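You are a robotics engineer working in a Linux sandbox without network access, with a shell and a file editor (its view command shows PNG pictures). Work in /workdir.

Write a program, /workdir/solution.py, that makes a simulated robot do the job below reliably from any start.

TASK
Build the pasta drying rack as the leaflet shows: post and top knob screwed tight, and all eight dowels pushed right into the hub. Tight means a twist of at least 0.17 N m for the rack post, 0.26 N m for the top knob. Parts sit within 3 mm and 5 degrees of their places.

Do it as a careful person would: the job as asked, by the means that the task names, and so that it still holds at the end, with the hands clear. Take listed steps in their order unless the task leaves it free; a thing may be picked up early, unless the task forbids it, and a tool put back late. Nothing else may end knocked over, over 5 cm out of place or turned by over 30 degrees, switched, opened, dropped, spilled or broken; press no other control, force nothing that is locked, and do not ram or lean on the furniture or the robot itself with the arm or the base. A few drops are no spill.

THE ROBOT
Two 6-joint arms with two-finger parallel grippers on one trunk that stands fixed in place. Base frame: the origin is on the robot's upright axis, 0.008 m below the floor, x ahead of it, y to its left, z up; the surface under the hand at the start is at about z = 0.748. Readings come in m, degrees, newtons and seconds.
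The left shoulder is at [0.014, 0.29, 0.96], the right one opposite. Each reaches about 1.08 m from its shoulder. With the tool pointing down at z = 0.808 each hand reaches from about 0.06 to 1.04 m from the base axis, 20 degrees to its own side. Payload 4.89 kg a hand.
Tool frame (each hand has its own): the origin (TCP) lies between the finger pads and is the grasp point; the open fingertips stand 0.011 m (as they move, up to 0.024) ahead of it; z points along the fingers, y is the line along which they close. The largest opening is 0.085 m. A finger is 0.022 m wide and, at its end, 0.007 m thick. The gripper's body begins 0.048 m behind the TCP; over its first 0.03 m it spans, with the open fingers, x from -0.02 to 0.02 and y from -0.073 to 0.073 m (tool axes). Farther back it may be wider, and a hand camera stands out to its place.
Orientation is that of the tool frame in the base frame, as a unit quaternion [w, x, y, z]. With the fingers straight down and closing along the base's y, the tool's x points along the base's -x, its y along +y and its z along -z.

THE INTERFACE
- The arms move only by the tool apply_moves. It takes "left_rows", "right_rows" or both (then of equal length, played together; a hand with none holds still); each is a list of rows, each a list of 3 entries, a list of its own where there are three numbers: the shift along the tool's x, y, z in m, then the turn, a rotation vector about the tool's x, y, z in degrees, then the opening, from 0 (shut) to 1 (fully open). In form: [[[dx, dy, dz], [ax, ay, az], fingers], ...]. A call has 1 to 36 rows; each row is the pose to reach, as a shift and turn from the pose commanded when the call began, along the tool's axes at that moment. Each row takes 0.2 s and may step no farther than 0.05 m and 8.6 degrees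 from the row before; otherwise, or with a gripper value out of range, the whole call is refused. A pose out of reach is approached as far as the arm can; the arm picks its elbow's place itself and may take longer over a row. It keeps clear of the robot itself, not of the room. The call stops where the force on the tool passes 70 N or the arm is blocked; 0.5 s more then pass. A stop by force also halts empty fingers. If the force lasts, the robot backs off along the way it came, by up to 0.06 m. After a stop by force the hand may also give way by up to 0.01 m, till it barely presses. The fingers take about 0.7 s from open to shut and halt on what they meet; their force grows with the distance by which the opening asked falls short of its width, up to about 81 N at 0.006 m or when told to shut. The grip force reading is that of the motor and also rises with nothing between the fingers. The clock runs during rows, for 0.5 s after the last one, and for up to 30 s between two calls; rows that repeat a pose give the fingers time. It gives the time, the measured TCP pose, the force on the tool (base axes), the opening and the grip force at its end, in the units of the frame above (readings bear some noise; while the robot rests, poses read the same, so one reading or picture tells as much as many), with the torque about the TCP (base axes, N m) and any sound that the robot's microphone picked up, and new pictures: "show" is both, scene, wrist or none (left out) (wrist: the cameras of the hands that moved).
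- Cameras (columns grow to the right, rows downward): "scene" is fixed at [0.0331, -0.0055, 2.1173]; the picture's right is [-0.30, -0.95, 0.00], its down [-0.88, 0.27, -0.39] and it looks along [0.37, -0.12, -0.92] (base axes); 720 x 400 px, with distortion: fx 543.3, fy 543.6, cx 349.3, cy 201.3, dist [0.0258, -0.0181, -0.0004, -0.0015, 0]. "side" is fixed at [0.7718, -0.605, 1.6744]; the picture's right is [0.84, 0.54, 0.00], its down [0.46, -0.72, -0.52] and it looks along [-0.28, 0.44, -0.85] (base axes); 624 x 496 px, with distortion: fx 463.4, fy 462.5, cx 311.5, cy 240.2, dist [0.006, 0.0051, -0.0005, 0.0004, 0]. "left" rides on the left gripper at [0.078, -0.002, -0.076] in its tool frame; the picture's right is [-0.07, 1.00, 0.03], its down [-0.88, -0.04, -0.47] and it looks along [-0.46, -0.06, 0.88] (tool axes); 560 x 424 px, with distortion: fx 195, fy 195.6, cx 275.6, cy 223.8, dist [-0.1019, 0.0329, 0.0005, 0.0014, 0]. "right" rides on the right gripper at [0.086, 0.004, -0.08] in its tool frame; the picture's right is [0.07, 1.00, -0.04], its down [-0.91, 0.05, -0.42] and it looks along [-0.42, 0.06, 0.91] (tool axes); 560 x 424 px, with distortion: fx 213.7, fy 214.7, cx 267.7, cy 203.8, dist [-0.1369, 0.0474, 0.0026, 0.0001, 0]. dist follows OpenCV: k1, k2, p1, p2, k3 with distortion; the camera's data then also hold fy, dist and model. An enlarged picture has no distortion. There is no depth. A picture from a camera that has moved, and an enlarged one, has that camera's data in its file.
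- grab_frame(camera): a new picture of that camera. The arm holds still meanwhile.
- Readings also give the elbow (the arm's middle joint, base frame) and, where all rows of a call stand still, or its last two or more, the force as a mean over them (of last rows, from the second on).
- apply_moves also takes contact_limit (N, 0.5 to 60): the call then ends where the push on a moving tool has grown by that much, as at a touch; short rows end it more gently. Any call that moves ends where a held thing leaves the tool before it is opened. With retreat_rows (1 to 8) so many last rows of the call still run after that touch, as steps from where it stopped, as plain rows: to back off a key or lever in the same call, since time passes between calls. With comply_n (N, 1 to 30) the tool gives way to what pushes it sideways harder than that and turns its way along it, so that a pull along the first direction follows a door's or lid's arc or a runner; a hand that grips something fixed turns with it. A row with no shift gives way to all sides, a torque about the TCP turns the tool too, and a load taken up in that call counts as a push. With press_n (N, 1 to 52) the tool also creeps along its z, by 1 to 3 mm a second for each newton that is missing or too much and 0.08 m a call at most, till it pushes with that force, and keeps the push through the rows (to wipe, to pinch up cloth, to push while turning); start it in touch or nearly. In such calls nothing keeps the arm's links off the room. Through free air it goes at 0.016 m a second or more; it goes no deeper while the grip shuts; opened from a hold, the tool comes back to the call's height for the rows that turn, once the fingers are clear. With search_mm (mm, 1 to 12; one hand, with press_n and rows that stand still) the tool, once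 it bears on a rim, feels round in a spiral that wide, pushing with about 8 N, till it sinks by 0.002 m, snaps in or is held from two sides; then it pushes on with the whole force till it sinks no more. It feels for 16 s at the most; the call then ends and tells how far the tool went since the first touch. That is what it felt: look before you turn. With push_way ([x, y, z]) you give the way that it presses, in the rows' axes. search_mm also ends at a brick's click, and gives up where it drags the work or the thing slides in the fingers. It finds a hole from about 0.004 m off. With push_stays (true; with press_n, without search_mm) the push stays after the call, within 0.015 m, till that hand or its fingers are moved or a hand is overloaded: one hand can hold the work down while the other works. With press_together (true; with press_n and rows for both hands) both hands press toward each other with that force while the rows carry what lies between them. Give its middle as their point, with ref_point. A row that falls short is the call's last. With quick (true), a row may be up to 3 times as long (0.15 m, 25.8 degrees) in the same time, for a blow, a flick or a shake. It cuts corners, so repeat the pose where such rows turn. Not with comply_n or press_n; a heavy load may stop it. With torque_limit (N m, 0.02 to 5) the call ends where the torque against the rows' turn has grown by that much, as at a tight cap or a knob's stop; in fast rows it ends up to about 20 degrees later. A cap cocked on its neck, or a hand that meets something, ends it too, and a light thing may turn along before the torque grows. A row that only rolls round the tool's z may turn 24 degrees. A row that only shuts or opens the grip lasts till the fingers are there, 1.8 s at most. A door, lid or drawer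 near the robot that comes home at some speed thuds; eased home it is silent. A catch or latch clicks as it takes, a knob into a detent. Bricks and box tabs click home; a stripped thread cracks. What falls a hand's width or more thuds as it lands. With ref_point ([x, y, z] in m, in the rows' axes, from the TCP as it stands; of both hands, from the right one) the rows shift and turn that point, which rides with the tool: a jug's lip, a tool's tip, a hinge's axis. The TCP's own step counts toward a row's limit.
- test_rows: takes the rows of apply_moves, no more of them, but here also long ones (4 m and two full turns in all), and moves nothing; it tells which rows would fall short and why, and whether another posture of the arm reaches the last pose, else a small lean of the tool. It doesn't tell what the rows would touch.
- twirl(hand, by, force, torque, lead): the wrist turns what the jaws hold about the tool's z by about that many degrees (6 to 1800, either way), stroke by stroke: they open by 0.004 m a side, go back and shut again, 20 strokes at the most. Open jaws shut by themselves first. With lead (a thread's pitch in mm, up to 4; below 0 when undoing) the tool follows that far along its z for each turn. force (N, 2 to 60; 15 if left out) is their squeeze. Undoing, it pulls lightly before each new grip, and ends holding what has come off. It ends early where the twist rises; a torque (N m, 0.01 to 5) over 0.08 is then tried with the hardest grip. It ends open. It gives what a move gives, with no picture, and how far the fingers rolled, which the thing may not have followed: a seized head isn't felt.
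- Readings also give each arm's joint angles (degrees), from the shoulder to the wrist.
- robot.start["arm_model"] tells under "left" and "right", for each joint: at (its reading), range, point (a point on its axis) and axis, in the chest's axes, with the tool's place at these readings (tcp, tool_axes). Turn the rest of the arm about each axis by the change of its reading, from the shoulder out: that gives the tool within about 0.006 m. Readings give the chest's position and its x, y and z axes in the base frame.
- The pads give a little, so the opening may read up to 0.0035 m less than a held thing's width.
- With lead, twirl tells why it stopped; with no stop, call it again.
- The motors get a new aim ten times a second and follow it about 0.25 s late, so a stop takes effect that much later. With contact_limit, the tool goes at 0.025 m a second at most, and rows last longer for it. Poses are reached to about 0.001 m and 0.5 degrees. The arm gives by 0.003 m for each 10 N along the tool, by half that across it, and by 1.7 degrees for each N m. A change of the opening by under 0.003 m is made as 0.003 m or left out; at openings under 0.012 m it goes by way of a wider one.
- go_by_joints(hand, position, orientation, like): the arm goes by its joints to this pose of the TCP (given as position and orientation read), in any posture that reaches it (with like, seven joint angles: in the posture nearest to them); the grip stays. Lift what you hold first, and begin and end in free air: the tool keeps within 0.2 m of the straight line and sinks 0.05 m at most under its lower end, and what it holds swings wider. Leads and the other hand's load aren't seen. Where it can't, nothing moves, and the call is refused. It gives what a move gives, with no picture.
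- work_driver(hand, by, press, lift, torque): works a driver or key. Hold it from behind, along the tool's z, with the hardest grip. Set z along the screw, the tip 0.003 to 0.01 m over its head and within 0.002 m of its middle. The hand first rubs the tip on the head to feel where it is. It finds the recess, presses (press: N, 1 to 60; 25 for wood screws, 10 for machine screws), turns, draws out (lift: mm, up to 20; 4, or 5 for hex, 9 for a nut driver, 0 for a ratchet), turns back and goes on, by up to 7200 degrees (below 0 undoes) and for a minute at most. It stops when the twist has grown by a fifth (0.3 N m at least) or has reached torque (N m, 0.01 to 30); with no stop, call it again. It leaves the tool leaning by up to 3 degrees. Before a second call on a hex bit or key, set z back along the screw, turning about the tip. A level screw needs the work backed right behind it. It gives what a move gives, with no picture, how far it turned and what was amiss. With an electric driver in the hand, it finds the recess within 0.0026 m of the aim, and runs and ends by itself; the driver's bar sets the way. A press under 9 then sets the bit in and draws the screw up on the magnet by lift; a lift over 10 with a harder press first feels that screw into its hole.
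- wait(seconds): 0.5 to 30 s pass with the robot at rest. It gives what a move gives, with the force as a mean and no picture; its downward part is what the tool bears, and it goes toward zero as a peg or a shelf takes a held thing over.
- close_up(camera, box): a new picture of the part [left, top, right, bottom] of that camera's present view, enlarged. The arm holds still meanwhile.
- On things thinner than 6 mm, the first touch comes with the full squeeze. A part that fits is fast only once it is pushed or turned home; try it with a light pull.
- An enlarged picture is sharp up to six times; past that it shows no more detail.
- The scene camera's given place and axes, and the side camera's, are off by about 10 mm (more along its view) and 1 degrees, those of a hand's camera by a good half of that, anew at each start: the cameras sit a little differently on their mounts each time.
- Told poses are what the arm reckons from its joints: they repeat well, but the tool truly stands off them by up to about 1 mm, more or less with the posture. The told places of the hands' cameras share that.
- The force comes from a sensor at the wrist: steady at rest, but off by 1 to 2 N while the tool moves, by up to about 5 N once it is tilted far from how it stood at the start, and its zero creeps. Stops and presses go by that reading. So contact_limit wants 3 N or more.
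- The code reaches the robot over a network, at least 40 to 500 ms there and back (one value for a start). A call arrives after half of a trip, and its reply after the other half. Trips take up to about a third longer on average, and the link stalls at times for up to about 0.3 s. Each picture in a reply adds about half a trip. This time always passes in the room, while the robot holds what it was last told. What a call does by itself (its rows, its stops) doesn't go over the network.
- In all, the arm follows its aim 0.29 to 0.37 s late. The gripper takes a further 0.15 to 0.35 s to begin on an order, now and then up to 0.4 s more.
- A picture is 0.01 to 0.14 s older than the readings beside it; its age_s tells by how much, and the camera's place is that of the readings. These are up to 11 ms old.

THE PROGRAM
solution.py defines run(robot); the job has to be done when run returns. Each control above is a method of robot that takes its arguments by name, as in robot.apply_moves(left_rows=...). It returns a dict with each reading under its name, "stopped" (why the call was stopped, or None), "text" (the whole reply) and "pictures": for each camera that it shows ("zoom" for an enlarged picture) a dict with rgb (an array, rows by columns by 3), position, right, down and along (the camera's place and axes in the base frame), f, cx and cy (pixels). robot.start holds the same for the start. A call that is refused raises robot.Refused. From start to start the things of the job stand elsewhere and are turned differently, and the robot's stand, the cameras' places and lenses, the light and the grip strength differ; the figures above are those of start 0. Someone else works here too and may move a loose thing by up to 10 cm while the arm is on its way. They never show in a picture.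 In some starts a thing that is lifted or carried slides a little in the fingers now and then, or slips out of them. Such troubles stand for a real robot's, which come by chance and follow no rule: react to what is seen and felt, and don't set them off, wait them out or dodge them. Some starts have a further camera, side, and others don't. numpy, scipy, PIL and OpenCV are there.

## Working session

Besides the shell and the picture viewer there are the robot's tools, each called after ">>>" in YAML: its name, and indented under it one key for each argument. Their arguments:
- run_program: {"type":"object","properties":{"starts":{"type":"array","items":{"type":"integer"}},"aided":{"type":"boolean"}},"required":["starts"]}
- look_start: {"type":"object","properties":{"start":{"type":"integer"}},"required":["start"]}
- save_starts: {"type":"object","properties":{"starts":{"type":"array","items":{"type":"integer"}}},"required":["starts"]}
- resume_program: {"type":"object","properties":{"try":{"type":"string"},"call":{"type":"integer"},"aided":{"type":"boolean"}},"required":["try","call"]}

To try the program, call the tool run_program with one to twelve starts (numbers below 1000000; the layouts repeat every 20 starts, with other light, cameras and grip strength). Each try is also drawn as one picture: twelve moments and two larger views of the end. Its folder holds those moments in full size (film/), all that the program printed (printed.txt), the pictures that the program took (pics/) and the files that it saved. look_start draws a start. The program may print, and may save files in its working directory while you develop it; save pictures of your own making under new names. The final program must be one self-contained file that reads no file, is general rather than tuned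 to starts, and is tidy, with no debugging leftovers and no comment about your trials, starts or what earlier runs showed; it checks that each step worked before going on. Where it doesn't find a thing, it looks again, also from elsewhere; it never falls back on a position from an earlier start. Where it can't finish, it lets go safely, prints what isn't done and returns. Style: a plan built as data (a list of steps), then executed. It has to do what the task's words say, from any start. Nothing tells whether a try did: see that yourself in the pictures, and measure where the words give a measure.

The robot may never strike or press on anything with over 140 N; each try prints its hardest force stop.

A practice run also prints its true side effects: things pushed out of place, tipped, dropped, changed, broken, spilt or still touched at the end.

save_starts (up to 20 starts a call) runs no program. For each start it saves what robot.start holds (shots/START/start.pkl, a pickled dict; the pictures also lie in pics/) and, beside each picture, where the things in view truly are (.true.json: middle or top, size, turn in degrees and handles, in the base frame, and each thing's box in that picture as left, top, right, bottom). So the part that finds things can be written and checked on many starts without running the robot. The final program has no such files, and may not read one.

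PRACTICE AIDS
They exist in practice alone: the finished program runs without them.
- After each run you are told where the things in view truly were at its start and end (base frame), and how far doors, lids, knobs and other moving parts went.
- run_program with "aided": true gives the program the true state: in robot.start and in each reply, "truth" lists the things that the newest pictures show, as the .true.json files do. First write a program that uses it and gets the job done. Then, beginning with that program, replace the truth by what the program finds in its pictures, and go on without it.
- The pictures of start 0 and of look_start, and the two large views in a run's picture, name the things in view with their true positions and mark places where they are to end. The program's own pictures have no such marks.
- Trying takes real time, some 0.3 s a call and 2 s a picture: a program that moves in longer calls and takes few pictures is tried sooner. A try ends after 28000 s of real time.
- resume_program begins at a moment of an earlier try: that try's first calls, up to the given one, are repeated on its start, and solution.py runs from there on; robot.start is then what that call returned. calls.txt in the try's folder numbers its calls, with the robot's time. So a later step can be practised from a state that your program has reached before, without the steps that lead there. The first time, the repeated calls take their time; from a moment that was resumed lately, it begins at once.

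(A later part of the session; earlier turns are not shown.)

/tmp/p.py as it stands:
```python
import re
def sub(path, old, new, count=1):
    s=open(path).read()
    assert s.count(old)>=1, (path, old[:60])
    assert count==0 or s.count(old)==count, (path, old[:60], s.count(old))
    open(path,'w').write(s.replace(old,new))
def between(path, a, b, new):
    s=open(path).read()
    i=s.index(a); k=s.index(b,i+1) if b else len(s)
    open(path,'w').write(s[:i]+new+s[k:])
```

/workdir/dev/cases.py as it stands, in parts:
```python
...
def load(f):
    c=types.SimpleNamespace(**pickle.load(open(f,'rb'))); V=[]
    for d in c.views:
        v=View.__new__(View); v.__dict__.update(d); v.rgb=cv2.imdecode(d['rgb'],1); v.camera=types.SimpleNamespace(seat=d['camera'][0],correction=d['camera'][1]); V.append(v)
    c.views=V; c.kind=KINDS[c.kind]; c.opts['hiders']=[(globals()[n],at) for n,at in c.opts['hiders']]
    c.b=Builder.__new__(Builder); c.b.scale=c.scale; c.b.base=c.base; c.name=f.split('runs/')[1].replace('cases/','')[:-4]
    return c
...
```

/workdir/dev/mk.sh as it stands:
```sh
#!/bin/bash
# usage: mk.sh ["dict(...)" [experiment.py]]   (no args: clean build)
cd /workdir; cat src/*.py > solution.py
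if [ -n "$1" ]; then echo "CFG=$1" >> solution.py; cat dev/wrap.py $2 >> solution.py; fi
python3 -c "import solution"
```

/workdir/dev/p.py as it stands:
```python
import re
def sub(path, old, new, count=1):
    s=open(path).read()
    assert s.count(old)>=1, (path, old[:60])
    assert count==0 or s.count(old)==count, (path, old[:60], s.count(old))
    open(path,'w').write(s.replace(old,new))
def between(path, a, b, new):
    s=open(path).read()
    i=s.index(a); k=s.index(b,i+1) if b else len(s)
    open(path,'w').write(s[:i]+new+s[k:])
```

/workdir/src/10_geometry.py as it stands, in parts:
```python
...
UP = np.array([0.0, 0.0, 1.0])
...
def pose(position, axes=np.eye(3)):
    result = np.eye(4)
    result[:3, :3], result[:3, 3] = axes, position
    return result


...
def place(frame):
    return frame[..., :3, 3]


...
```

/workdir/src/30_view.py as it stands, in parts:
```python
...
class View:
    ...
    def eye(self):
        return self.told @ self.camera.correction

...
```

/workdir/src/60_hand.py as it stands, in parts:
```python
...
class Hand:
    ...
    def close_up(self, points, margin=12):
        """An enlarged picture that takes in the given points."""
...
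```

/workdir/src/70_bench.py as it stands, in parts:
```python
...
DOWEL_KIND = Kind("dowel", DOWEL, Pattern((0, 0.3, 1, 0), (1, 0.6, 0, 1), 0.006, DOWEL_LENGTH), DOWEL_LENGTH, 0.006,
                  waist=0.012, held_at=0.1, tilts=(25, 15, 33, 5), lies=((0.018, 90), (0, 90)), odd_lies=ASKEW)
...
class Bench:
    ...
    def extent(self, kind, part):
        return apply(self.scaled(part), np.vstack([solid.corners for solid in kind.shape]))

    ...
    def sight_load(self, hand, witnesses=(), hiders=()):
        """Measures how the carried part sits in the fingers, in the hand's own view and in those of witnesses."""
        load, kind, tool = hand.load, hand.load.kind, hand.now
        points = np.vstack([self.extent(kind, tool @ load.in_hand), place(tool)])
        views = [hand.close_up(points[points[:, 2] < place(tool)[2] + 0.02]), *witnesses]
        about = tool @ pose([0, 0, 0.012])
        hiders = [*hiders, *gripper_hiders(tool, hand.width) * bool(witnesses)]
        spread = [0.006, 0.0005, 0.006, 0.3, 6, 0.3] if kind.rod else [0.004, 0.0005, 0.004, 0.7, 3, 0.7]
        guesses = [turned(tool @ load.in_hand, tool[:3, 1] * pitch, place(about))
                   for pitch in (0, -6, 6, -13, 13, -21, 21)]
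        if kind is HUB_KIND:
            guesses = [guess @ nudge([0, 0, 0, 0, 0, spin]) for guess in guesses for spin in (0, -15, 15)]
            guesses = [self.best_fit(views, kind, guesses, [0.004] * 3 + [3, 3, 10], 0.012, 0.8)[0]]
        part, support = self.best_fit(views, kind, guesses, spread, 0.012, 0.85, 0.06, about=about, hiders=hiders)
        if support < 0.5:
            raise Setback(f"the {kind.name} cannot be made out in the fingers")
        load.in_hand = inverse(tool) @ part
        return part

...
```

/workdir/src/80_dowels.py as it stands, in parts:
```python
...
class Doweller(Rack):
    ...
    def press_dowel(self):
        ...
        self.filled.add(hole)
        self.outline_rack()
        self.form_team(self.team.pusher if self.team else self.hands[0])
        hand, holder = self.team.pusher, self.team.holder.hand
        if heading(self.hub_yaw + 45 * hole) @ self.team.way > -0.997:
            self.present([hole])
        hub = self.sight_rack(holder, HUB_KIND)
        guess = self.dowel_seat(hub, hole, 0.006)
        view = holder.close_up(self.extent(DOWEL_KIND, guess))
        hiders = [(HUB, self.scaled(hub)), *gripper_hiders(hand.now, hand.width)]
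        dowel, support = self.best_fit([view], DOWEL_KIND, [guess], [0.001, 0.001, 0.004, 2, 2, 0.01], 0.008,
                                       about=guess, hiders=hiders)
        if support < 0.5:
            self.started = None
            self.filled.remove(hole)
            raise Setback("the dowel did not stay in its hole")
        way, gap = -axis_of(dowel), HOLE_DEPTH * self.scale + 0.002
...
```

View /workdir/viz/a.png

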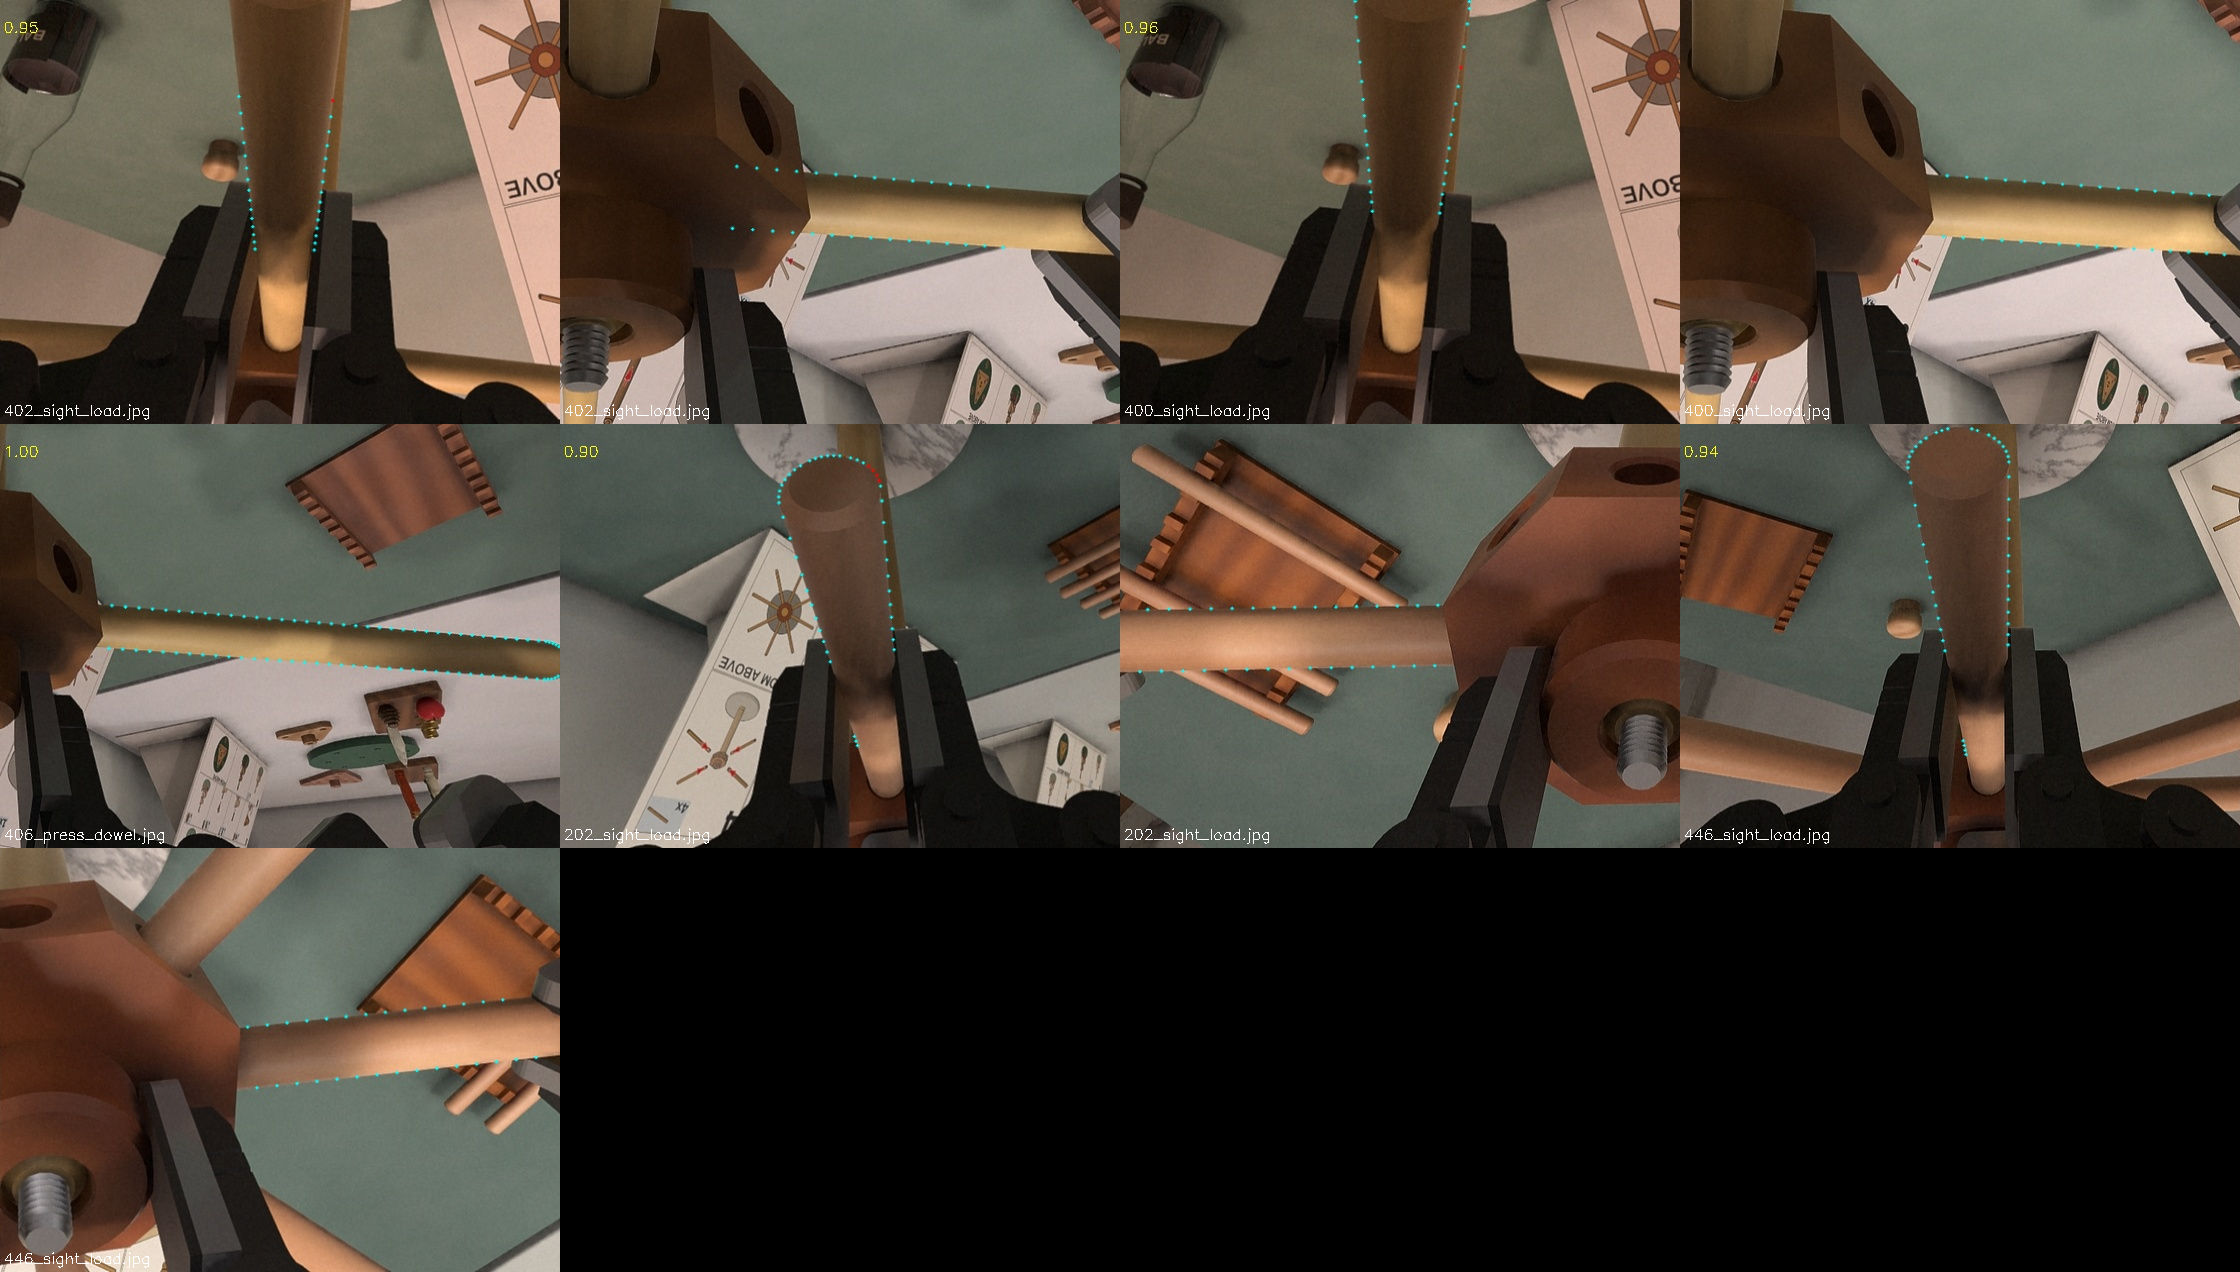

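```bash
cd /workdir && cat > dev/t.py <<'E'
from p import *
sub('src/70_bench.py',"""        points = np.vstack([self.extent(kind, tool @ load.in_hand), place(tool)])
""","""        slid = pose(UP * 0.022 * load.engaged)
        points = np.vstack([*(self.extent(kind, tool @ load.in_hand @ by) for by in (np.eye(4), slid)), place(tool)])
""")
sub('src/80_dowels.py',"view = holder.close_up(self.extent(DOWEL_KIND, guess))","view = holder.close_up(self.extent(DOWEL_KIND, guess), 24)")
E
python3 dev/t.py; dev/mk.sh "dict(fails=10)"; cat dev/sum.py
```

```text
import sys,re,glob
for d in sorted(glob.glob(f'/workdir/runs/{sys.argv[1]}*')):
    L=open(d+'/log.txt').read().split('\n'); g=lambda k:[l for l in L if k in l]
    num=lambda l:l[1:].split()[0]
    out=d.split('start')[1]+' s'+''.join(re.findall(r' s (\d\.\d\d)',' '.join(g('calibrated')))[-1:])
    out+=' turned '+','.join(l.split()[-1].split('.')[0] for l in g('screw_down t'))+' T '+','.join(l.split()[-1][:4] for l in g('] tighten'))
    P=[re.search(r'pushed (\S+) of (\S+) sliding (\d+) home (\w)',l).groups()+(num(l),) for l in g('pushed')]
    out+=' fr '+'/'.join(map(str,(min(int(p[2]) for p in P),max(int(p[2]) for p in P)))) if P else ''
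    out+=' nothome '+' '.join(f'{p[4]}:{p[0]}/{p[1]}' for p in P if p[3]=='F')+f' n{len(P)}'
    c=[float(l.split('cost ')[1].split()[0]) for l in g('grasp cost')]; out+=f' maxcost {max(c,default=0):.1f}'
    out+=' routes '+' '.join(num(l)+':'+l.split('crowding ')[1].split()[0] for l in g('  route') if num(l) not in '012' and float(l.split('crowding ')[1].split()[0])>2)
    S={}
    for l in g(' sup '):
        m=re.search(r'\] (locate|load|rack) (?:left |right )?(\w+) .* sup (\S+)',l)
        if m: S.setdefault(m[1][:3]+m[2][0],[]).append(float(m[3]))
    out+=' sup '+' '.join(f'{k}{min(v):.2f}' for k,v in S.items() if min(v)<0.72)
    print(out)
    D=g('DOWELS')
    if D and len(sys.argv)>2:
        v=eval(D[-1].split('DOWELS')[1]); print('    out',[x[1] for x in v],'dz',[x[2] for x in v])
    for l in g('note'):
        if 'changed by as much' not in l: print('    ',l[:170])
```

>>> run_program:
  starts: [120,122,124,126,127,128,129,130,132,133,134,136]
  aided: true

```text
start 120: the program ran to its end; ended at 2131 s after 985 calls; force stops 0; side effects: none; picture: runs/043_start120/film.png
truly, at the start (base frame, m): marble foot middle [0.659, -0.197, 0.765], turned 9.0 degrees; rack hub middle [0.574, -0.019, 0.77], turned -90.0 degrees; drying dowel middle [0.656, 0.264, 0.774], turned -134.0 degrees; drying dowel middle [0.626, 0.228, 0.774], turned -134.0 degrees; drying dowel middle [0.595, 0.192, 0.774], turned -134.0 degrees; drying dowel middle [0.558, 0.164, 0.774], turned -134.0 degrees; drying dowel middle [0.439, -0.394, 0.774], turned -71.0 degrees; drying dowel middle [0.458, -0.438, 0.774], turned -71.0 degrees; drying dowel middle [0.466, -0.483, 0.774], turned -71.0 degrees; drying dowel middle [0.484, -0.526, 0.774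], turned -71.0 degrees; rack post middle [0.455, -0.06, 0.784], turned 18.0 degrees; top knob middle [0.634, -0.382, 0.766], turned 11.0 degrees; dowel cradle middle [0.462, -0.46, 0.76], turned -71.0 degrees; dowel cradle middle [0.609, 0.211, 0.76], turned -134.0 degrees; tumbler middle [0.577, -0.676, 0.794], turned 122.0 degrees; balsamic bottle middle [0.73, -0.597, 0.824], turned 98.0 degrees
truly, at the end (base frame, m): marble foot middle [0.657, -0.199, 0.765], turned 5.0 degrees; rack hub middle [0.657, -0.198, 1.032], turned 132.0 degrees; drying dowel middle [0.586, -0.122, 1.02], turned -137.0 degrees; drying dowel middle [0.733, -0.128, 1.02], turned -47.0 degrees; drying dowel middle [0.761, -0.201, 1.02], turned 89.0 degrees; drying dowel middle [0.728, -0.274, 1.02], turned 43.0 degrees; drying dowel middle [0.44, -0.403, 0.774], turned -73.0 degrees; drying dowel middle [0.553, -0.195, 1.02], turned 88.0 degrees; drying dowel middle [0.661, -0.095, 1.02], turned -1.0 degrees; drying dowel middle [0.656, -0.302, 1.019], turned 1.0 degrees; rack post middle [0.657, -0.199, 0.917], turned 177.0 degrees; top knob middle [0.631, -0.47, 0.766], turned -22.0 degrees; dowel cradle middle [0.459, -0.47, 0.76], turned -72.0 degrees
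Trying to push dowel 3 into the hub: the dowel cannot be made out in the fingers
Trying to push dowel 3 into the hub: the dowel cannot be made out in the fingers
Trying to push dowel 4 into the hub: the dowel has moved
Trying to push dowel 8 into the hub: the dowel cannot be lined up with its hole
Trying to push dowel 8 into the hub: the dowel cannot be made out in the fingers
Trying to push dowel 8 into the hub: the dowel is not where it was seen
Trying to push dowel 8 into the hub: the dowel cannot be made out in the fingers
Trying to push dowel 8 into the hub: the dowel is not where it was seen
Trying to push dowel 8 into the hub: the dowel cannot be lined up with its hole
Trying to push dowel 8 into the hub: the dowel cannot be lined up with its hole
Not done: push dowel 8 into the hub; let go of the hub; start the top knob on its thread; screw the top knob tight; take the hands away

start 122: the program ran to its end; ended at 1313 s after 731 calls; force stops 0; side effects: none; picture: runs/043_start122/film.png
truly, at the start (base frame, m): marble foot middle [0.572, -0.246, 0.764], turned 64.0 degrees; rack hub middle [0.507, -0.018, 0.768], turned -88.0 degrees; drying dowel middle [0.683, 0.142, 0.772], turned -76.0 degrees; drying dowel middle [0.696, 0.102, 0.772], turned -76.0 degrees; drying dowel middle [0.709, 0.061, 0.772], turned -76.0 degrees; drying dowel middle [0.713, 0.018, 0.772], turned -76.0 degrees; drying dowel middle [0.407, -0.48, 0.772], turned -138.0 degrees; drying dowel middle [0.378, -0.51, 0.772], turned -138.0 degrees; drying dowel middle [0.342, -0.535, 0.772], turned -138.0 degrees; drying dowel middle [0.313, -0.565, 0.772], turned -138.0 degrees; rack post middle [0.434, -0.275, 0.781], turned -13.0 degrees; top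 knob middle [0.609, -0.463, 0.765], turned 29.0 degrees; pink salt rock middle [0.504, -0.751, 0.803], turned 52.0 degrees; dowel cradle middle [0.36, -0.523, 0.76], turned -138.0 degrees; spray bottle middle [0.761, -0.545, 0.883], turned 67.0 degrees; dowel cradle middle [0.701, 0.081, 0.76], turned -76.0 degrees
truly, at the end (base frame, m): marble foot middle [0.577, -0.248, 0.764], turned 43.0 degrees; rack hub middle [0.576, -0.249, 1.008], turned 148.0 degrees; drying dowel middle [0.669, -0.227, 1.0], turned 103.0 degrees; drying dowel middle [0.555, -0.156, 1.0], turned -167.0 degrees; drying dowel middle [0.599, -0.341, 1.0], turned 14.0 degrees; drying dowel middle [0.484, -0.27, 0.999], turned -77.0 degrees; drying dowel middle [0.625, -0.167, 0.997], turned -31.0 degrees; drying dowel middle [0.495, -0.2, 0.998], turned 59.0 degrees; drying dowel middle [0.528, -0.33, 0.999], turned 149.0 degrees; drying dowel middle [0.658, -0.297, 0.998], turned -121.0 degrees; rack post middle [0.577, -0.248, 0.903], turned 96.0 degrees; top knob middle [0.577, -0.248, 1.045], turned -130.0 degrees
Trying to slide the hub onto the post: the hub slipped out of the right hand
Trying to slide the hub onto the post: the hub slipped out of the left hand
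Trying to slide the hub onto the post: the fingers did not close on the hub
The rack is built.

start 124: the program ran to its end; ended at 1558 s after 803 calls; force stops 0; side effects: none; picture: runs/043_start124/film.png
truly, at the start (base frame, m): marble foot middle [0.731, 0.085, 0.755], turned -178.0 degrees; rack hub middle [0.777, 0.263, 0.759], turned 91.0 degrees; drying dowel middle [0.513, 0.382, 0.763], turned -80.0 degrees; drying dowel middle [0.524, 0.339, 0.763], turned -80.0 degrees; drying dowel middle [0.535, 0.295, 0.763], turned -80.0 degrees; drying dowel middle [0.536, 0.25, 0.763], turned -80.0 degrees; drying dowel middle [0.748, -0.154, 0.763], turned -62.0 degrees; drying dowel middle [0.771, -0.19, 0.763], turned -62.0 degrees; drying dowel middle [0.787, -0.234, 0.763], turned -62.0 degrees; drying dowel middle [0.81, -0.272, 0.763], turned -62.0 degrees; rack post middle [0.549, 0.07, 0.772], turned -156.0 degrees; top knob middle [0.867, 0.032, 0.756], turned 67.0 degrees; dowel cradle middle [0.528, 0.316, 0.75], turned -80.0 degrees; dowel cradle middle [0.779, -0.212, 0.75], turned -62.0 degrees; leaflet middle [0.93, 0.322, 0.868], turned -78.0 degrees; post cradle middle [0.537, 0.093, 0.754], turned 25.0 degrees
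truly, at the end (base frame, m): marble foot middle [0.73, 0.085, 0.755], turned 179.0 degrees; rack hub middle [0.73, 0.085, 1.01], turned 97.0 degrees; drying dowel middle [0.651, 0.145, 1.002], turned -128.0 degrees; drying dowel middle [0.791, 0.163, 1.003], turned 142.0 degrees; drying dowel middle [0.808, 0.024, 1.001], turned 52.0 degrees; drying dowel middle [0.669, 0.006, 1.001], turned -38.0 degrees; drying dowel middle [0.631, 0.073, 0.999], turned 97.0 degrees; drying dowel middle [0.742, -0.014, 0.999], turned 6.0 degrees; drying dowel middle [0.719, 0.183, 1.0], turned 6.0 degrees; drying dowel middle [0.828, 0.096, 1.0], turned -83.0 degrees; rack post middle [0.73, 0.085, 0.901], turned -167.0 degrees; top knob middle [0.73, 0.085, 1.048], turned -137.0 degrees
The rack is built.

start 126: the program ran to its end; ended at 1146 s after 685 calls; force stops 0; side effects: none; picture: runs/043_start126/film.png
truly, at the start (base frame, m): marble foot middle [0.564, 0.118, 0.755], turned -164.0 degrees; rack hub middle [0.6, 0.281, 0.758], turned -9.0 degrees; drying dowel middle [0.519, 0.585, 0.762], turned -104.0 degrees; drying dowel middle [0.512, 0.545, 0.762], turned -104.0 degrees; drying dowel middle [0.505, 0.504, 0.762], turned -104.0 degrees; drying dowel middle [0.489, 0.466, 0.762], turned -104.0 degrees; drying dowel middle [0.641, -0.124, 0.762], turned -110.0 degrees; drying dowel middle [0.63, -0.162, 0.762], turned -110.0 degrees; drying dowel middle [0.611, -0.2, 0.762], turned -110.0 degrees; drying dowel middle [0.599, -0.239, 0.762], turned -110.0 degrees; rack post middle [0.364, 0.173, 0.771], turned -12.0 degrees; top knob middle [0.635, -0.046, 0.756], turned -89.0 degrees; dowel cradle middle [0.621, -0.181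, 0.75], turned -110.0 degrees; leaflet middle [0.747, 0.509, 0.88], turned -80.0 degrees; chilli oil bottle middle [0.804, 0.09, 0.84], turned -86.0 degrees; post cradle middle [0.37, 0.196, 0.754], turned -13.0 degrees
truly, at the end (base frame, m): marble foot middle [0.563, 0.121, 0.755], turned 136.0 degrees; rack hub middle [0.563, 0.121, 0.99], turned -30.0 degrees; drying dowel middle [0.609, 0.2, 0.982], turned 150.0 degrees; drying dowel middle [0.484, 0.168, 0.982], turned -121.0 degrees; drying dowel middle [0.516, 0.043, 0.982], turned -30.0 degrees; drying dowel middle [0.642, 0.075, 0.982], turned 60.0 degrees; drying dowel middle [0.586, 0.033, 0.981], turned -166.0 degrees; drying dowel middle [0.474, 0.098, 0.98], turned 105.0 degrees; drying dowel middle [0.651, 0.144, 0.981], turned -76.0 degrees; drying dowel middle [0.54, 0.21, 0.981], turned 14.0 degrees; rack post middle [0.563, 0.121, 0.889], turned -168.0 degrees; top knob middle [0.563, 0.121, 1.025], turned -22.0 degrees
The rack is built.

start 127: the program ran to its end; ended at 1324 s after 655 calls; force stops 0; side effects: none; picture: runs/043_start127/film.png
truly, at the start (base frame, m): marble foot middle [0.72, 0.109, 0.761], turned 125.0 degrees; rack hub middle [0.627, 0.259, 0.765], turned -88.0 degrees; drying dowel middle [0.648, 0.532, 0.769], turned -93.0 degrees; drying dowel middle [0.648, 0.492, 0.769], turned -93.0 degrees; drying dowel middle [0.648, 0.452, 0.769], turned -93.0 degrees; drying dowel middle [0.641, 0.412, 0.769], turned -93.0 degrees; drying dowel middle [0.592, -0.102, 0.769], turned -118.0 degrees; drying dowel middle [0.575, -0.139, 0.769], turned -118.0 degrees; drying dowel middle [0.552, -0.172, 0.769], turned -118.0 degrees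; drying dowel middle [0.536, -0.208, 0.769], turned -118.0 degrees; rack post middle [0.511, 0.131, 0.777], turned -12.0 degrees; top knob middle [0.822, -0.027, 0.762], turned -147.0 degrees; pink salt rock middle [0.742, -0.272, 0.801], turned -54.0 degrees; dowel cradle middle [0.563, -0.156, 0.757], turned -118.0 degrees; dowel cradle middle [0.647, 0.472, 0.757], turned -93.0 degrees; leaflet middle [0.928, 0.387, 0.889], turned -81.0 degrees
truly, at the end (base frame, m): marble foot middle [0.725, 0.109, 0.761], turned 101.0 degrees; rack hub middle [0.725, 0.109, 0.991], turned 120.0 degrees; drying dowel middle [0.68, 0.186, 0.985], turned -149.0 degrees; drying dowel middle [0.803, 0.154, 0.986], turned 120.0 degrees; drying dowel middle [0.646, 0.062, 0.982], turned -59.0 degrees; drying dowel middle [0.771, 0.031, 0.985], turned 31.0 degrees; drying dowel middle [0.749, 0.198, 0.981], turned 164.0 degrees; drying dowel middle [0.637, 0.133, 0.983], turned -106.0 degrees; drying dowel middle [0.701, 0.023, 0.984], turned -16.0 degrees; drying dowel middle [0.811, 0.084, 0.984], turned 73.0 degrees; rack post middle [0.725, 0.109, 0.893], turned 121.0 degrees; top knob middle [0.725, 0.109, 1.026], turned -148.0 degrees
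The rack is built.

start 128: the program ran to its end; ended at 1545 s after 819 calls; force stops 0; side effects: none; picture: runs/043_start128/film.png
truly, at the start (base frame, m): marble foot middle [0.643, -0.164, 0.748], turned -179.0 degrees; rack hub middle [0.691, 0.064, 0.752], turned -98.0 degrees; drying dowel middle [0.555, 0.212, 0.756], turned -118.0 degrees; drying dowel middle [0.537, 0.173, 0.756], turned -118.0 degrees; drying dowel middle [0.52, 0.133, 0.756], turned -118.0 degrees; drying dowel middle [0.495, 0.099, 0.756], turned -118.0 degrees; drying dowel middle [0.482, -0.336, 0.756], turned -124.0 degrees; drying dowel middle [0.461, -0.373, 0.756], turned -124.0 degrees; drying dowel middle [0.431, -0.406, 0.756], turned -124.0 degrees; drying dowel middle [0.41, -0.442, 0.756], turned -124.0 degrees; rack post middle [0.471, -0.102, 0.765], turned -11.0 degrees; top knob middle [0.723, -0.287, 0.749], turned 59.0 degrees; dowel cradle middle [0.446, -0.39, 0.744], turned -124.0 degrees; post cradle middle [0.477, -0.078, 0.747], turned -11.0 degrees; dowel cradle middle [0.527, 0.153, 0.744], turned -118.0 degrees; leaflet middle [0.906, 0.094, 0.859], turned -86.0 degrees
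truly, at the end (base frame, m): marble foot middle [0.646, -0.16, 0.748], turned 178.0 degrees; rack hub middle [0.646, -0.161, 0.993], turned -101.0 degrees; drying dowel middle [0.726, -0.108, 0.985], turned -56.0 degrees; drying dowel middle [0.593, -0.082, 0.985], turned -146.0 degrees; drying dowel middle [0.699, -0.24, 0.984], turned 34.0 degrees; drying dowel middle [0.567, -0.213, 0.983], turned -56.0 degrees; drying dowel middle [0.627, -0.254, 0.982], turned 169.0 degrees; drying dowel middle [0.553, -0.141, 0.983], turned 78.0 degrees; drying dowel middle [0.668, -0.068, 0.984], turned -14.0 degrees; drying dowel middle [0.739, -0.182, 0.984], turned -104.0 degrees; rack post middle [0.646, -0.16, 0.888], turned -57.0 degrees; top knob middle [0.646, -0.16, 1.03], turned -63.0 degrees
The rack is built.

start 129: the program ran to its end; ended at 1296 s after 620 calls; force stops 0; side effects: none; picture: runs/043_start129/film.png
truly, at the start (base frame, m): marble foot middle [0.748, -0.065, 0.747], turned -76.0 degrees; rack hub middle [0.833, 0.143, 0.751], turned -101.0 degrees; drying dowel middle [0.689, 0.344, 0.755], turned -97.0 degrees; drying dowel middle [0.687, 0.303, 0.755], turned -97.0 degrees; drying dowel middle [0.684, 0.262, 0.755], turned -97.0 degrees; drying dowel middle [0.673, 0.222, 0.755], turned -97.0 degrees; drying dowel middle [0.551, -0.336, 0.755], turned -90.0 degrees; drying dowel middle [0.553, -0.376, 0.755], turned -90.0 degrees; drying dowel middle [0.547, -0.418, 0.755], turned -90.0 degrees; drying dowel middle [0.55, -0.46, 0.755], turned -90.0 degrees; rack post middle [0.518, -0.161, 0.763], turned 167.0 degrees; top knob middle [0.857, -0.259, 0.748], turned 135.0 degrees; dowel cradle middle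 [0.55, -0.397, 0.743], turned -90.0 degrees; dowel cradle middle [0.684, 0.282, 0.743], turned -97.0 degrees; post cradle middle [0.523, -0.138, 0.746], turned -13.0 degrees; balsamic bottle middle [0.525, 0.454, 0.808], turned -179.0 degrees
truly, at the end (base frame, m): marble foot middle [0.75, -0.065, 0.747], turned -97.0 degrees; rack hub middle [0.749, -0.065, 0.983], turned 176.0 degrees; drying dowel middle [0.742, -0.156, 0.974], turned 175.0 degrees; drying dowel middle [0.658, -0.057, 0.974], turned 85.0 degrees; drying dowel middle [0.841, -0.072, 0.973], turned -95.0 degrees; drying dowel middle [0.757, 0.027, 0.973], turned 175.0 degrees; drying dowel middle [0.819, -0.005, 0.975], turned 131.0 degrees; drying dowel middle [0.809, -0.134, 0.974], turned 41.0 degrees; drying dowel middle [0.69, 0.005, 0.975], turned -139.0 degrees; drying dowel middle [0.68, -0.125, 0.976], turned -49.0 degrees; rack post middle [0.75, -0.065, 0.882], turned -63.0 degrees; top knob middle [0.75, -0.065, 1.018], turned -13.0 degrees; balsamic bottle middle [0.525, 0.454, 0.808], turned -179.0 degrees
The rack is built.

start 130: the program ran to its end; ended at 490 s after 215 calls; force stops 0; side effects: none; picture: runs/043_start130/film.png
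truly, at the start (base frame, m): marble foot middle [0.795, -0.014, 0.751], turned 5.0 degrees; rack hub middle [0.652, 0.093, 0.755], turned -123.0 degrees; drying dowel middle [0.663, 0.409, 0.759], turned -109.0 degrees; drying dowel middle [0.652, 0.37, 0.759], turned -109.0 degrees; drying dowel middle [0.642, 0.331, 0.759], turned -109.0 degrees; drying dowel middle [0.624, 0.294, 0.759], turned -109.0 degrees; drying dowel middle [0.862, -0.264, 0.759], turned -92.0 degrees; drying dowel middle [0.863, -0.303, 0.759], turned -92.0 degrees; drying dowel middle [0.856, -0.345, 0.759], turned -92.0 degrees; drying dowel middle [0.857, -0.385, 0.759], turned -92.0 degrees; rack post middle [0.591, -0.063, 0.767], turned -163.0 degrees; top knob middle [0.767, -0.178, 0.752], turned -80.0 degrees; tumbler middle [0.64, -0.296, 0.782], turned 93.0 degrees; dowel cradle middle [0.86, -0.324, 0.747], turned -92.0 degrees; post cradle middle [0.584, -0.042, 0.75], turned 17.0 degrees; dowel cradle middle [0.646, 0.35, 0.747], turned -109.0 degrees
truly, at the end (base frame, m): marble foot middle [0.812, -0.025, 0.751], turned 5.0 degrees; rack hub middle [0.652, 0.093, 0.755], turned -123.0 degrees; drying dowel middle [0.663, 0.409, 0.759], turned -109.0 degrees; drying dowel middle [0.652, 0.37, 0.759], turned -109.0 degrees; drying dowel middle [0.642, 0.331, 0.759], turned -109.0 degrees; drying dowel middle [0.624, 0.294, 0.759], turned -109.0 degrees; drying dowel middle [0.862, -0.264, 0.759], turned -92.0 degrees; drying dowel middle [0.863, -0.303, 0.759], turned -92.0 degrees; drying dowel middle [0.856, -0.345, 0.759], turned -92.0 degrees; drying dowel middle [0.857, -0.385, 0.759], turned -92.0 degrees; rack post middle [0.84, 0.015, 0.771], turned -123.0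 degrees; top knob middle [0.54, 0.162, 0.752], turned -76.0 degrees
Trying to stand the post on the foot's stud: the left hand was stopped on its way
Trying to screw the post tight: the post is not seen where the rack should stand
Trying to screw the post tight: the post is not seen where the rack should stand
Trying to screw the post tight: the post is not seen where the rack should stand
Trying to screw the post tight: the post is not seen where the rack should stand
Trying to screw the post tight: the post is not seen where the rack should stand
Trying to screw the post tight: the post is not seen where the rack should stand
Trying to screw the post tight: the post is not seen where the rack should stand
Not done: screw the post tight; slide the hub onto the post; push dowel 1 into the hub; push dowel 2 into the hub; push dowel 3 into the hub; push dowel 4 into the hub; push dowel 5 into the hub; push dowel 6 into the hub; push dowel 7 into the hub; push dowel 8 into the hub; let go of the hub; start the top knob on its thread; screw the top knob tight; take the hands away

start 132: the program ran to its end; ended at 1080 s after 650 calls; force stops 0; side effects: none; picture: runs/043_start132/film.png
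truly, at the start (base frame, m): marble foot middle [0.623, -0.215, 0.753], turned -111.0 degrees; rack hub middle [0.701, -0.023, 0.756], turned -84.0 degrees; drying dowel middle [0.477, 0.151, 0.76], turned -69.0 degrees; drying dowel middle [0.495, 0.114, 0.76], turned -69.0 degrees; drying dowel middle [0.513, 0.076, 0.76], turned -69.0 degrees; drying dowel middle [0.522, 0.035, 0.76], turned -69.0 degrees; drying dowel middle [0.435, -0.448, 0.76], turned -133.0 degrees; drying dowel middle [0.409, -0.48, 0.76], turned -133.0 degrees; drying dowel middle [0.376, -0.507, 0.76], turned -133.0 degrees; drying dowel middle [0.349, -0.539, 0.76], turned -133.0 degrees; rack post middle [0.437, -0.153, 0.769], turned 17.0 degrees; top knob middle [0.559, -0.349, 0.754], turned -59.0 degrees; spray bottle middle [0.713, 0.14, 0.872], turned 66.0 degrees; dowel cradle middle [0.393, -0.493, 0.748], turned -133.0 degrees; dowel cradle middle [0.502, 0.094, 0.748], turned -69.0 degrees; post cradle middle [0.431, -0.13, 0.752], turned 17.0 degrees
truly, at the end (base frame, m): marble foot middle [0.625, -0.215, 0.753], turned -113.0 degrees; rack hub middle [0.625, -0.215, 0.99], turned -151.0 degrees; drying dowel middle [0.599, -0.304, 0.981], turned -16.0 degrees; drying dowel middle [0.714, -0.241, 0.982], turned 74.0 degrees; drying dowel middle [0.536, -0.189, 0.981], turned -106.0 degrees; drying dowel middle [0.651, -0.126, 0.981], turned 164.0 degrees; drying dowel middle [0.706, -0.17, 0.983], turned -61.0 degrees; drying dowel middle [0.58, -0.134, 0.983], turned 29.0 degrees; drying dowel middle [0.67, -0.296, 0.982], turned -151.0 degrees; drying dowel middle [0.544, -0.259, 0.983], turned 119.0 degrees; rack post middle [0.625, -0.215, 0.888], turned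 -154.0 degrees; top knob middle [0.625, -0.215, 1.026], turned -84.0 degrees
The rack is built.

start 133: the program ran to its end; ended at 1434 s after 758 calls; force stops 0; side effects: none; picture: runs/043_start133/film.png
truly, at the start (base frame, m): marble foot middle [0.865, -0.033, 0.756], turned -83.0 degrees; rack hub middle [0.875, 0.174, 0.76], turned -111.0 degrees; drying dowel middle [0.777, 0.399, 0.765], turned -86.0 degrees; drying dowel middle [0.784, 0.354, 0.765], turned -86.0 degrees; drying dowel middle [0.79, 0.309, 0.765], turned -86.0 degrees; drying dowel middle [0.787, 0.264, 0.765], turned -86.0 degrees; drying dowel middle [0.839, -0.24, 0.765], turned -69.0 degrees; drying dowel middle [0.858, -0.281, 0.765], turned -69.0 degrees; drying dowel middle [0.868, -0.325, 0.765], turned -69.0 degrees; drying dowel middle [0.888, -0.366, 0.765], turned -69.0 degrees; rack post middle [0.695, -0.002, 0.774], turned -168.0 degrees; top knob middle [0.941, -0.131, 0.757], turned 115.0 degrees; dowel cradle middle [0.785, 0.331, 0.751], turned -86.0 degrees; dowel cradle middle [0.863, -0.303, 0.751], turned -69.0 degrees; post cradle middle [0.688, 0.022, 0.755], turned 12.0 degrees; leaflet middle [1.075, 0.271, 0.864], turned -79.0 degrees
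truly, at the end (base frame, m): marble foot middle [0.864, -0.032, 0.756], turned -110.0 degrees; rack hub middle [0.864, -0.032, 1.014], turned 179.0 degrees; drying dowel middle [0.865, 0.068, 1.006], turned 179.0 degrees; drying dowel middle [0.964, -0.034, 1.005], turned 90.0 degrees; drying dowel middle [0.863, -0.133, 1.005], turned -1.0 degrees; drying dowel middle [0.763, -0.031, 1.005], turned -91.0 degrees; drying dowel middle [0.794, 0.04, 1.004], turned -136.0 degrees; drying dowel middle [0.792, -0.103, 1.004], turned -46.0 degrees; drying dowel middle [0.936, 0.038, 1.004], turned -46.0 degrees; drying dowel middle [0.934, -0.104, 1.004], turned 44.0 degrees; rack post middle [0.864, -0.032, 0.904], turned 174.0 degrees; top knob middle [0.864, -0.032, 1.053], turned -166.0 degrees
The rack is built.

start 134: the program ran to its end; ended at 984 s after 631 calls; force stops 0; side effects: none; picture: runs/043_start134/film.png
truly, at the start (base frame, m): marble foot middle [0.66, 0.137, 0.754], turned -74.0 degrees; rack hub middle [0.548, 0.339, 0.759], turned -47.0 degrees; drying dowel middle [0.627, 0.572, 0.763], turned -90.0 degrees; drying dowel middle [0.63, 0.528, 0.763], turned -90.0 degrees; drying dowel middle [0.633, 0.484, 0.763], turned -90.0 degrees; drying dowel middle [0.627, 0.44, 0.763], turned -90.0 degrees; drying dowel middle [0.58, -0.119, 0.763], turned -52.0 degrees; drying dowel middle [0.608, -0.15, 0.763], turned -52.0 degrees; drying dowel middle [0.632, -0.189, 0.763], turned -52.0 degrees; drying dowel middle [0.661, -0.221, 0.763], turned -52.0 degrees; rack post middle [0.472, 0.173, 0.772], turned 3.0 degrees; top knob middle [0.732, -0.023, 0.756], turned 53.0 degrees; dowel cradle middle [0.63,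 0.505, 0.75], turned -90.0 degrees; dowel cradle middle [0.62, -0.17, 0.75], turned -52.0 degrees; post cradle middle [0.472, 0.198, 0.753], turned 3.0 degrees; leaflet middle [0.928, 0.44, 0.864], turned -84.0 degrees
truly, at the end (base frame, m): marble foot middle [0.666, 0.133, 0.754], turned -93.0 degrees; rack hub middle [0.665, 0.133, 1.005], turned -46.0 degrees; drying dowel middle [0.597, 0.203, 0.997], turned -136.0 degrees; drying dowel middle [0.733, 0.063, 0.996], turned 44.0 degrees; drying dowel middle [0.595, 0.065, 0.996], turned -46.0 degrees; drying dowel middle [0.736, 0.201, 0.996], turned -46.0 degrees; drying dowel middle [0.667, 0.231, 0.996], turned 179.0 degrees; drying dowel middle [0.664, 0.036, 0.995], turned -1.0 degrees; drying dowel middle [0.568, 0.135, 0.996], turned -91.0 degrees; drying dowel middle [0.763, 0.132, 0.996], turned 89.0 degrees; rack post middle [0.666, 0.133, 0.898], turned 115.0 degrees; top knob middle [0.666, 0.133, 1.043], turned 101.0 degrees
The rack is built.

start 136: the program ran to its end; ended at 1139 s after 626 calls; force stops 0; side effects: none; picture: runs/043_start136/film.png
truly, at the start (base frame, m): marble foot middle [0.701, 0.089, 0.75], turned -90.0 degrees; rack hub middle [0.584, 0.283, 0.754], turned 32.0 degrees; drying dowel middle [0.615, 0.504, 0.758], turned -64.0 degrees; drying dowel middle [0.637, 0.466, 0.758], turned -64.0 degrees; drying dowel middle [0.66, 0.427, 0.758], turned -64.0 degrees; drying dowel middle [0.674, 0.385, 0.758], turned -64.0 degrees; drying dowel middle [0.696, -0.151, 0.758], turned -113.0 degrees; drying dowel middle [0.681, -0.193, 0.758], turned -113.0 degrees; drying dowel middle [0.657, -0.232, 0.758], turned -113.0 degrees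; drying dowel middle [0.642, -0.274, 0.758], turned -113.0 degrees; rack post middle [0.557, 0.039, 0.767], turned 177.0 degrees; top knob middle [0.838, 0.04, 0.751], turned -168.0 degrees; dowel cradle middle [0.669, -0.213, 0.745], turned -113.0 degrees; post cradle middle [0.557, 0.064, 0.749], turned -3.0 degrees; dowel cradle middle [0.648, 0.445, 0.745], turned -64.0 degrees; tumbler middle [0.875, -0.396, 0.779], turned 103.0 degrees
truly, at the end (base frame, m): marble foot middle [0.703, 0.09, 0.75], turned -96.0 degrees; rack hub middle [0.703, 0.09, 1.004], turned -132.0 degrees; drying dowel middle [0.629, 0.156, 0.996], turned 48.0 degrees; drying dowel middle [0.769, 0.164, 0.995], turned -42.0 degrees; drying dowel middle [0.777, 0.024, 0.994], turned 48.0 degrees; drying dowel middle [0.637, 0.016, 0.994], turned -42.0 degrees; drying dowel middle [0.708, -0.009, 0.994], turned -177.0 degrees; drying dowel middle [0.604, 0.085, 0.994], turned 93.0 degrees; drying dowel middle [0.697, 0.189, 0.993], turned -177.0 degrees; drying dowel middle [0.801, 0.095, 0.994], turned -87.0 degrees; rack post middle [0.703, 0.09, 0.895], turned -173.0 degrees; top knob middle [0.703, 0.09, 1.042], turned 124.0 degrees; chilli oil bottle middle [0.437, 0.563, 0.834], turned 42.0 degrees
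The rack is built.
```

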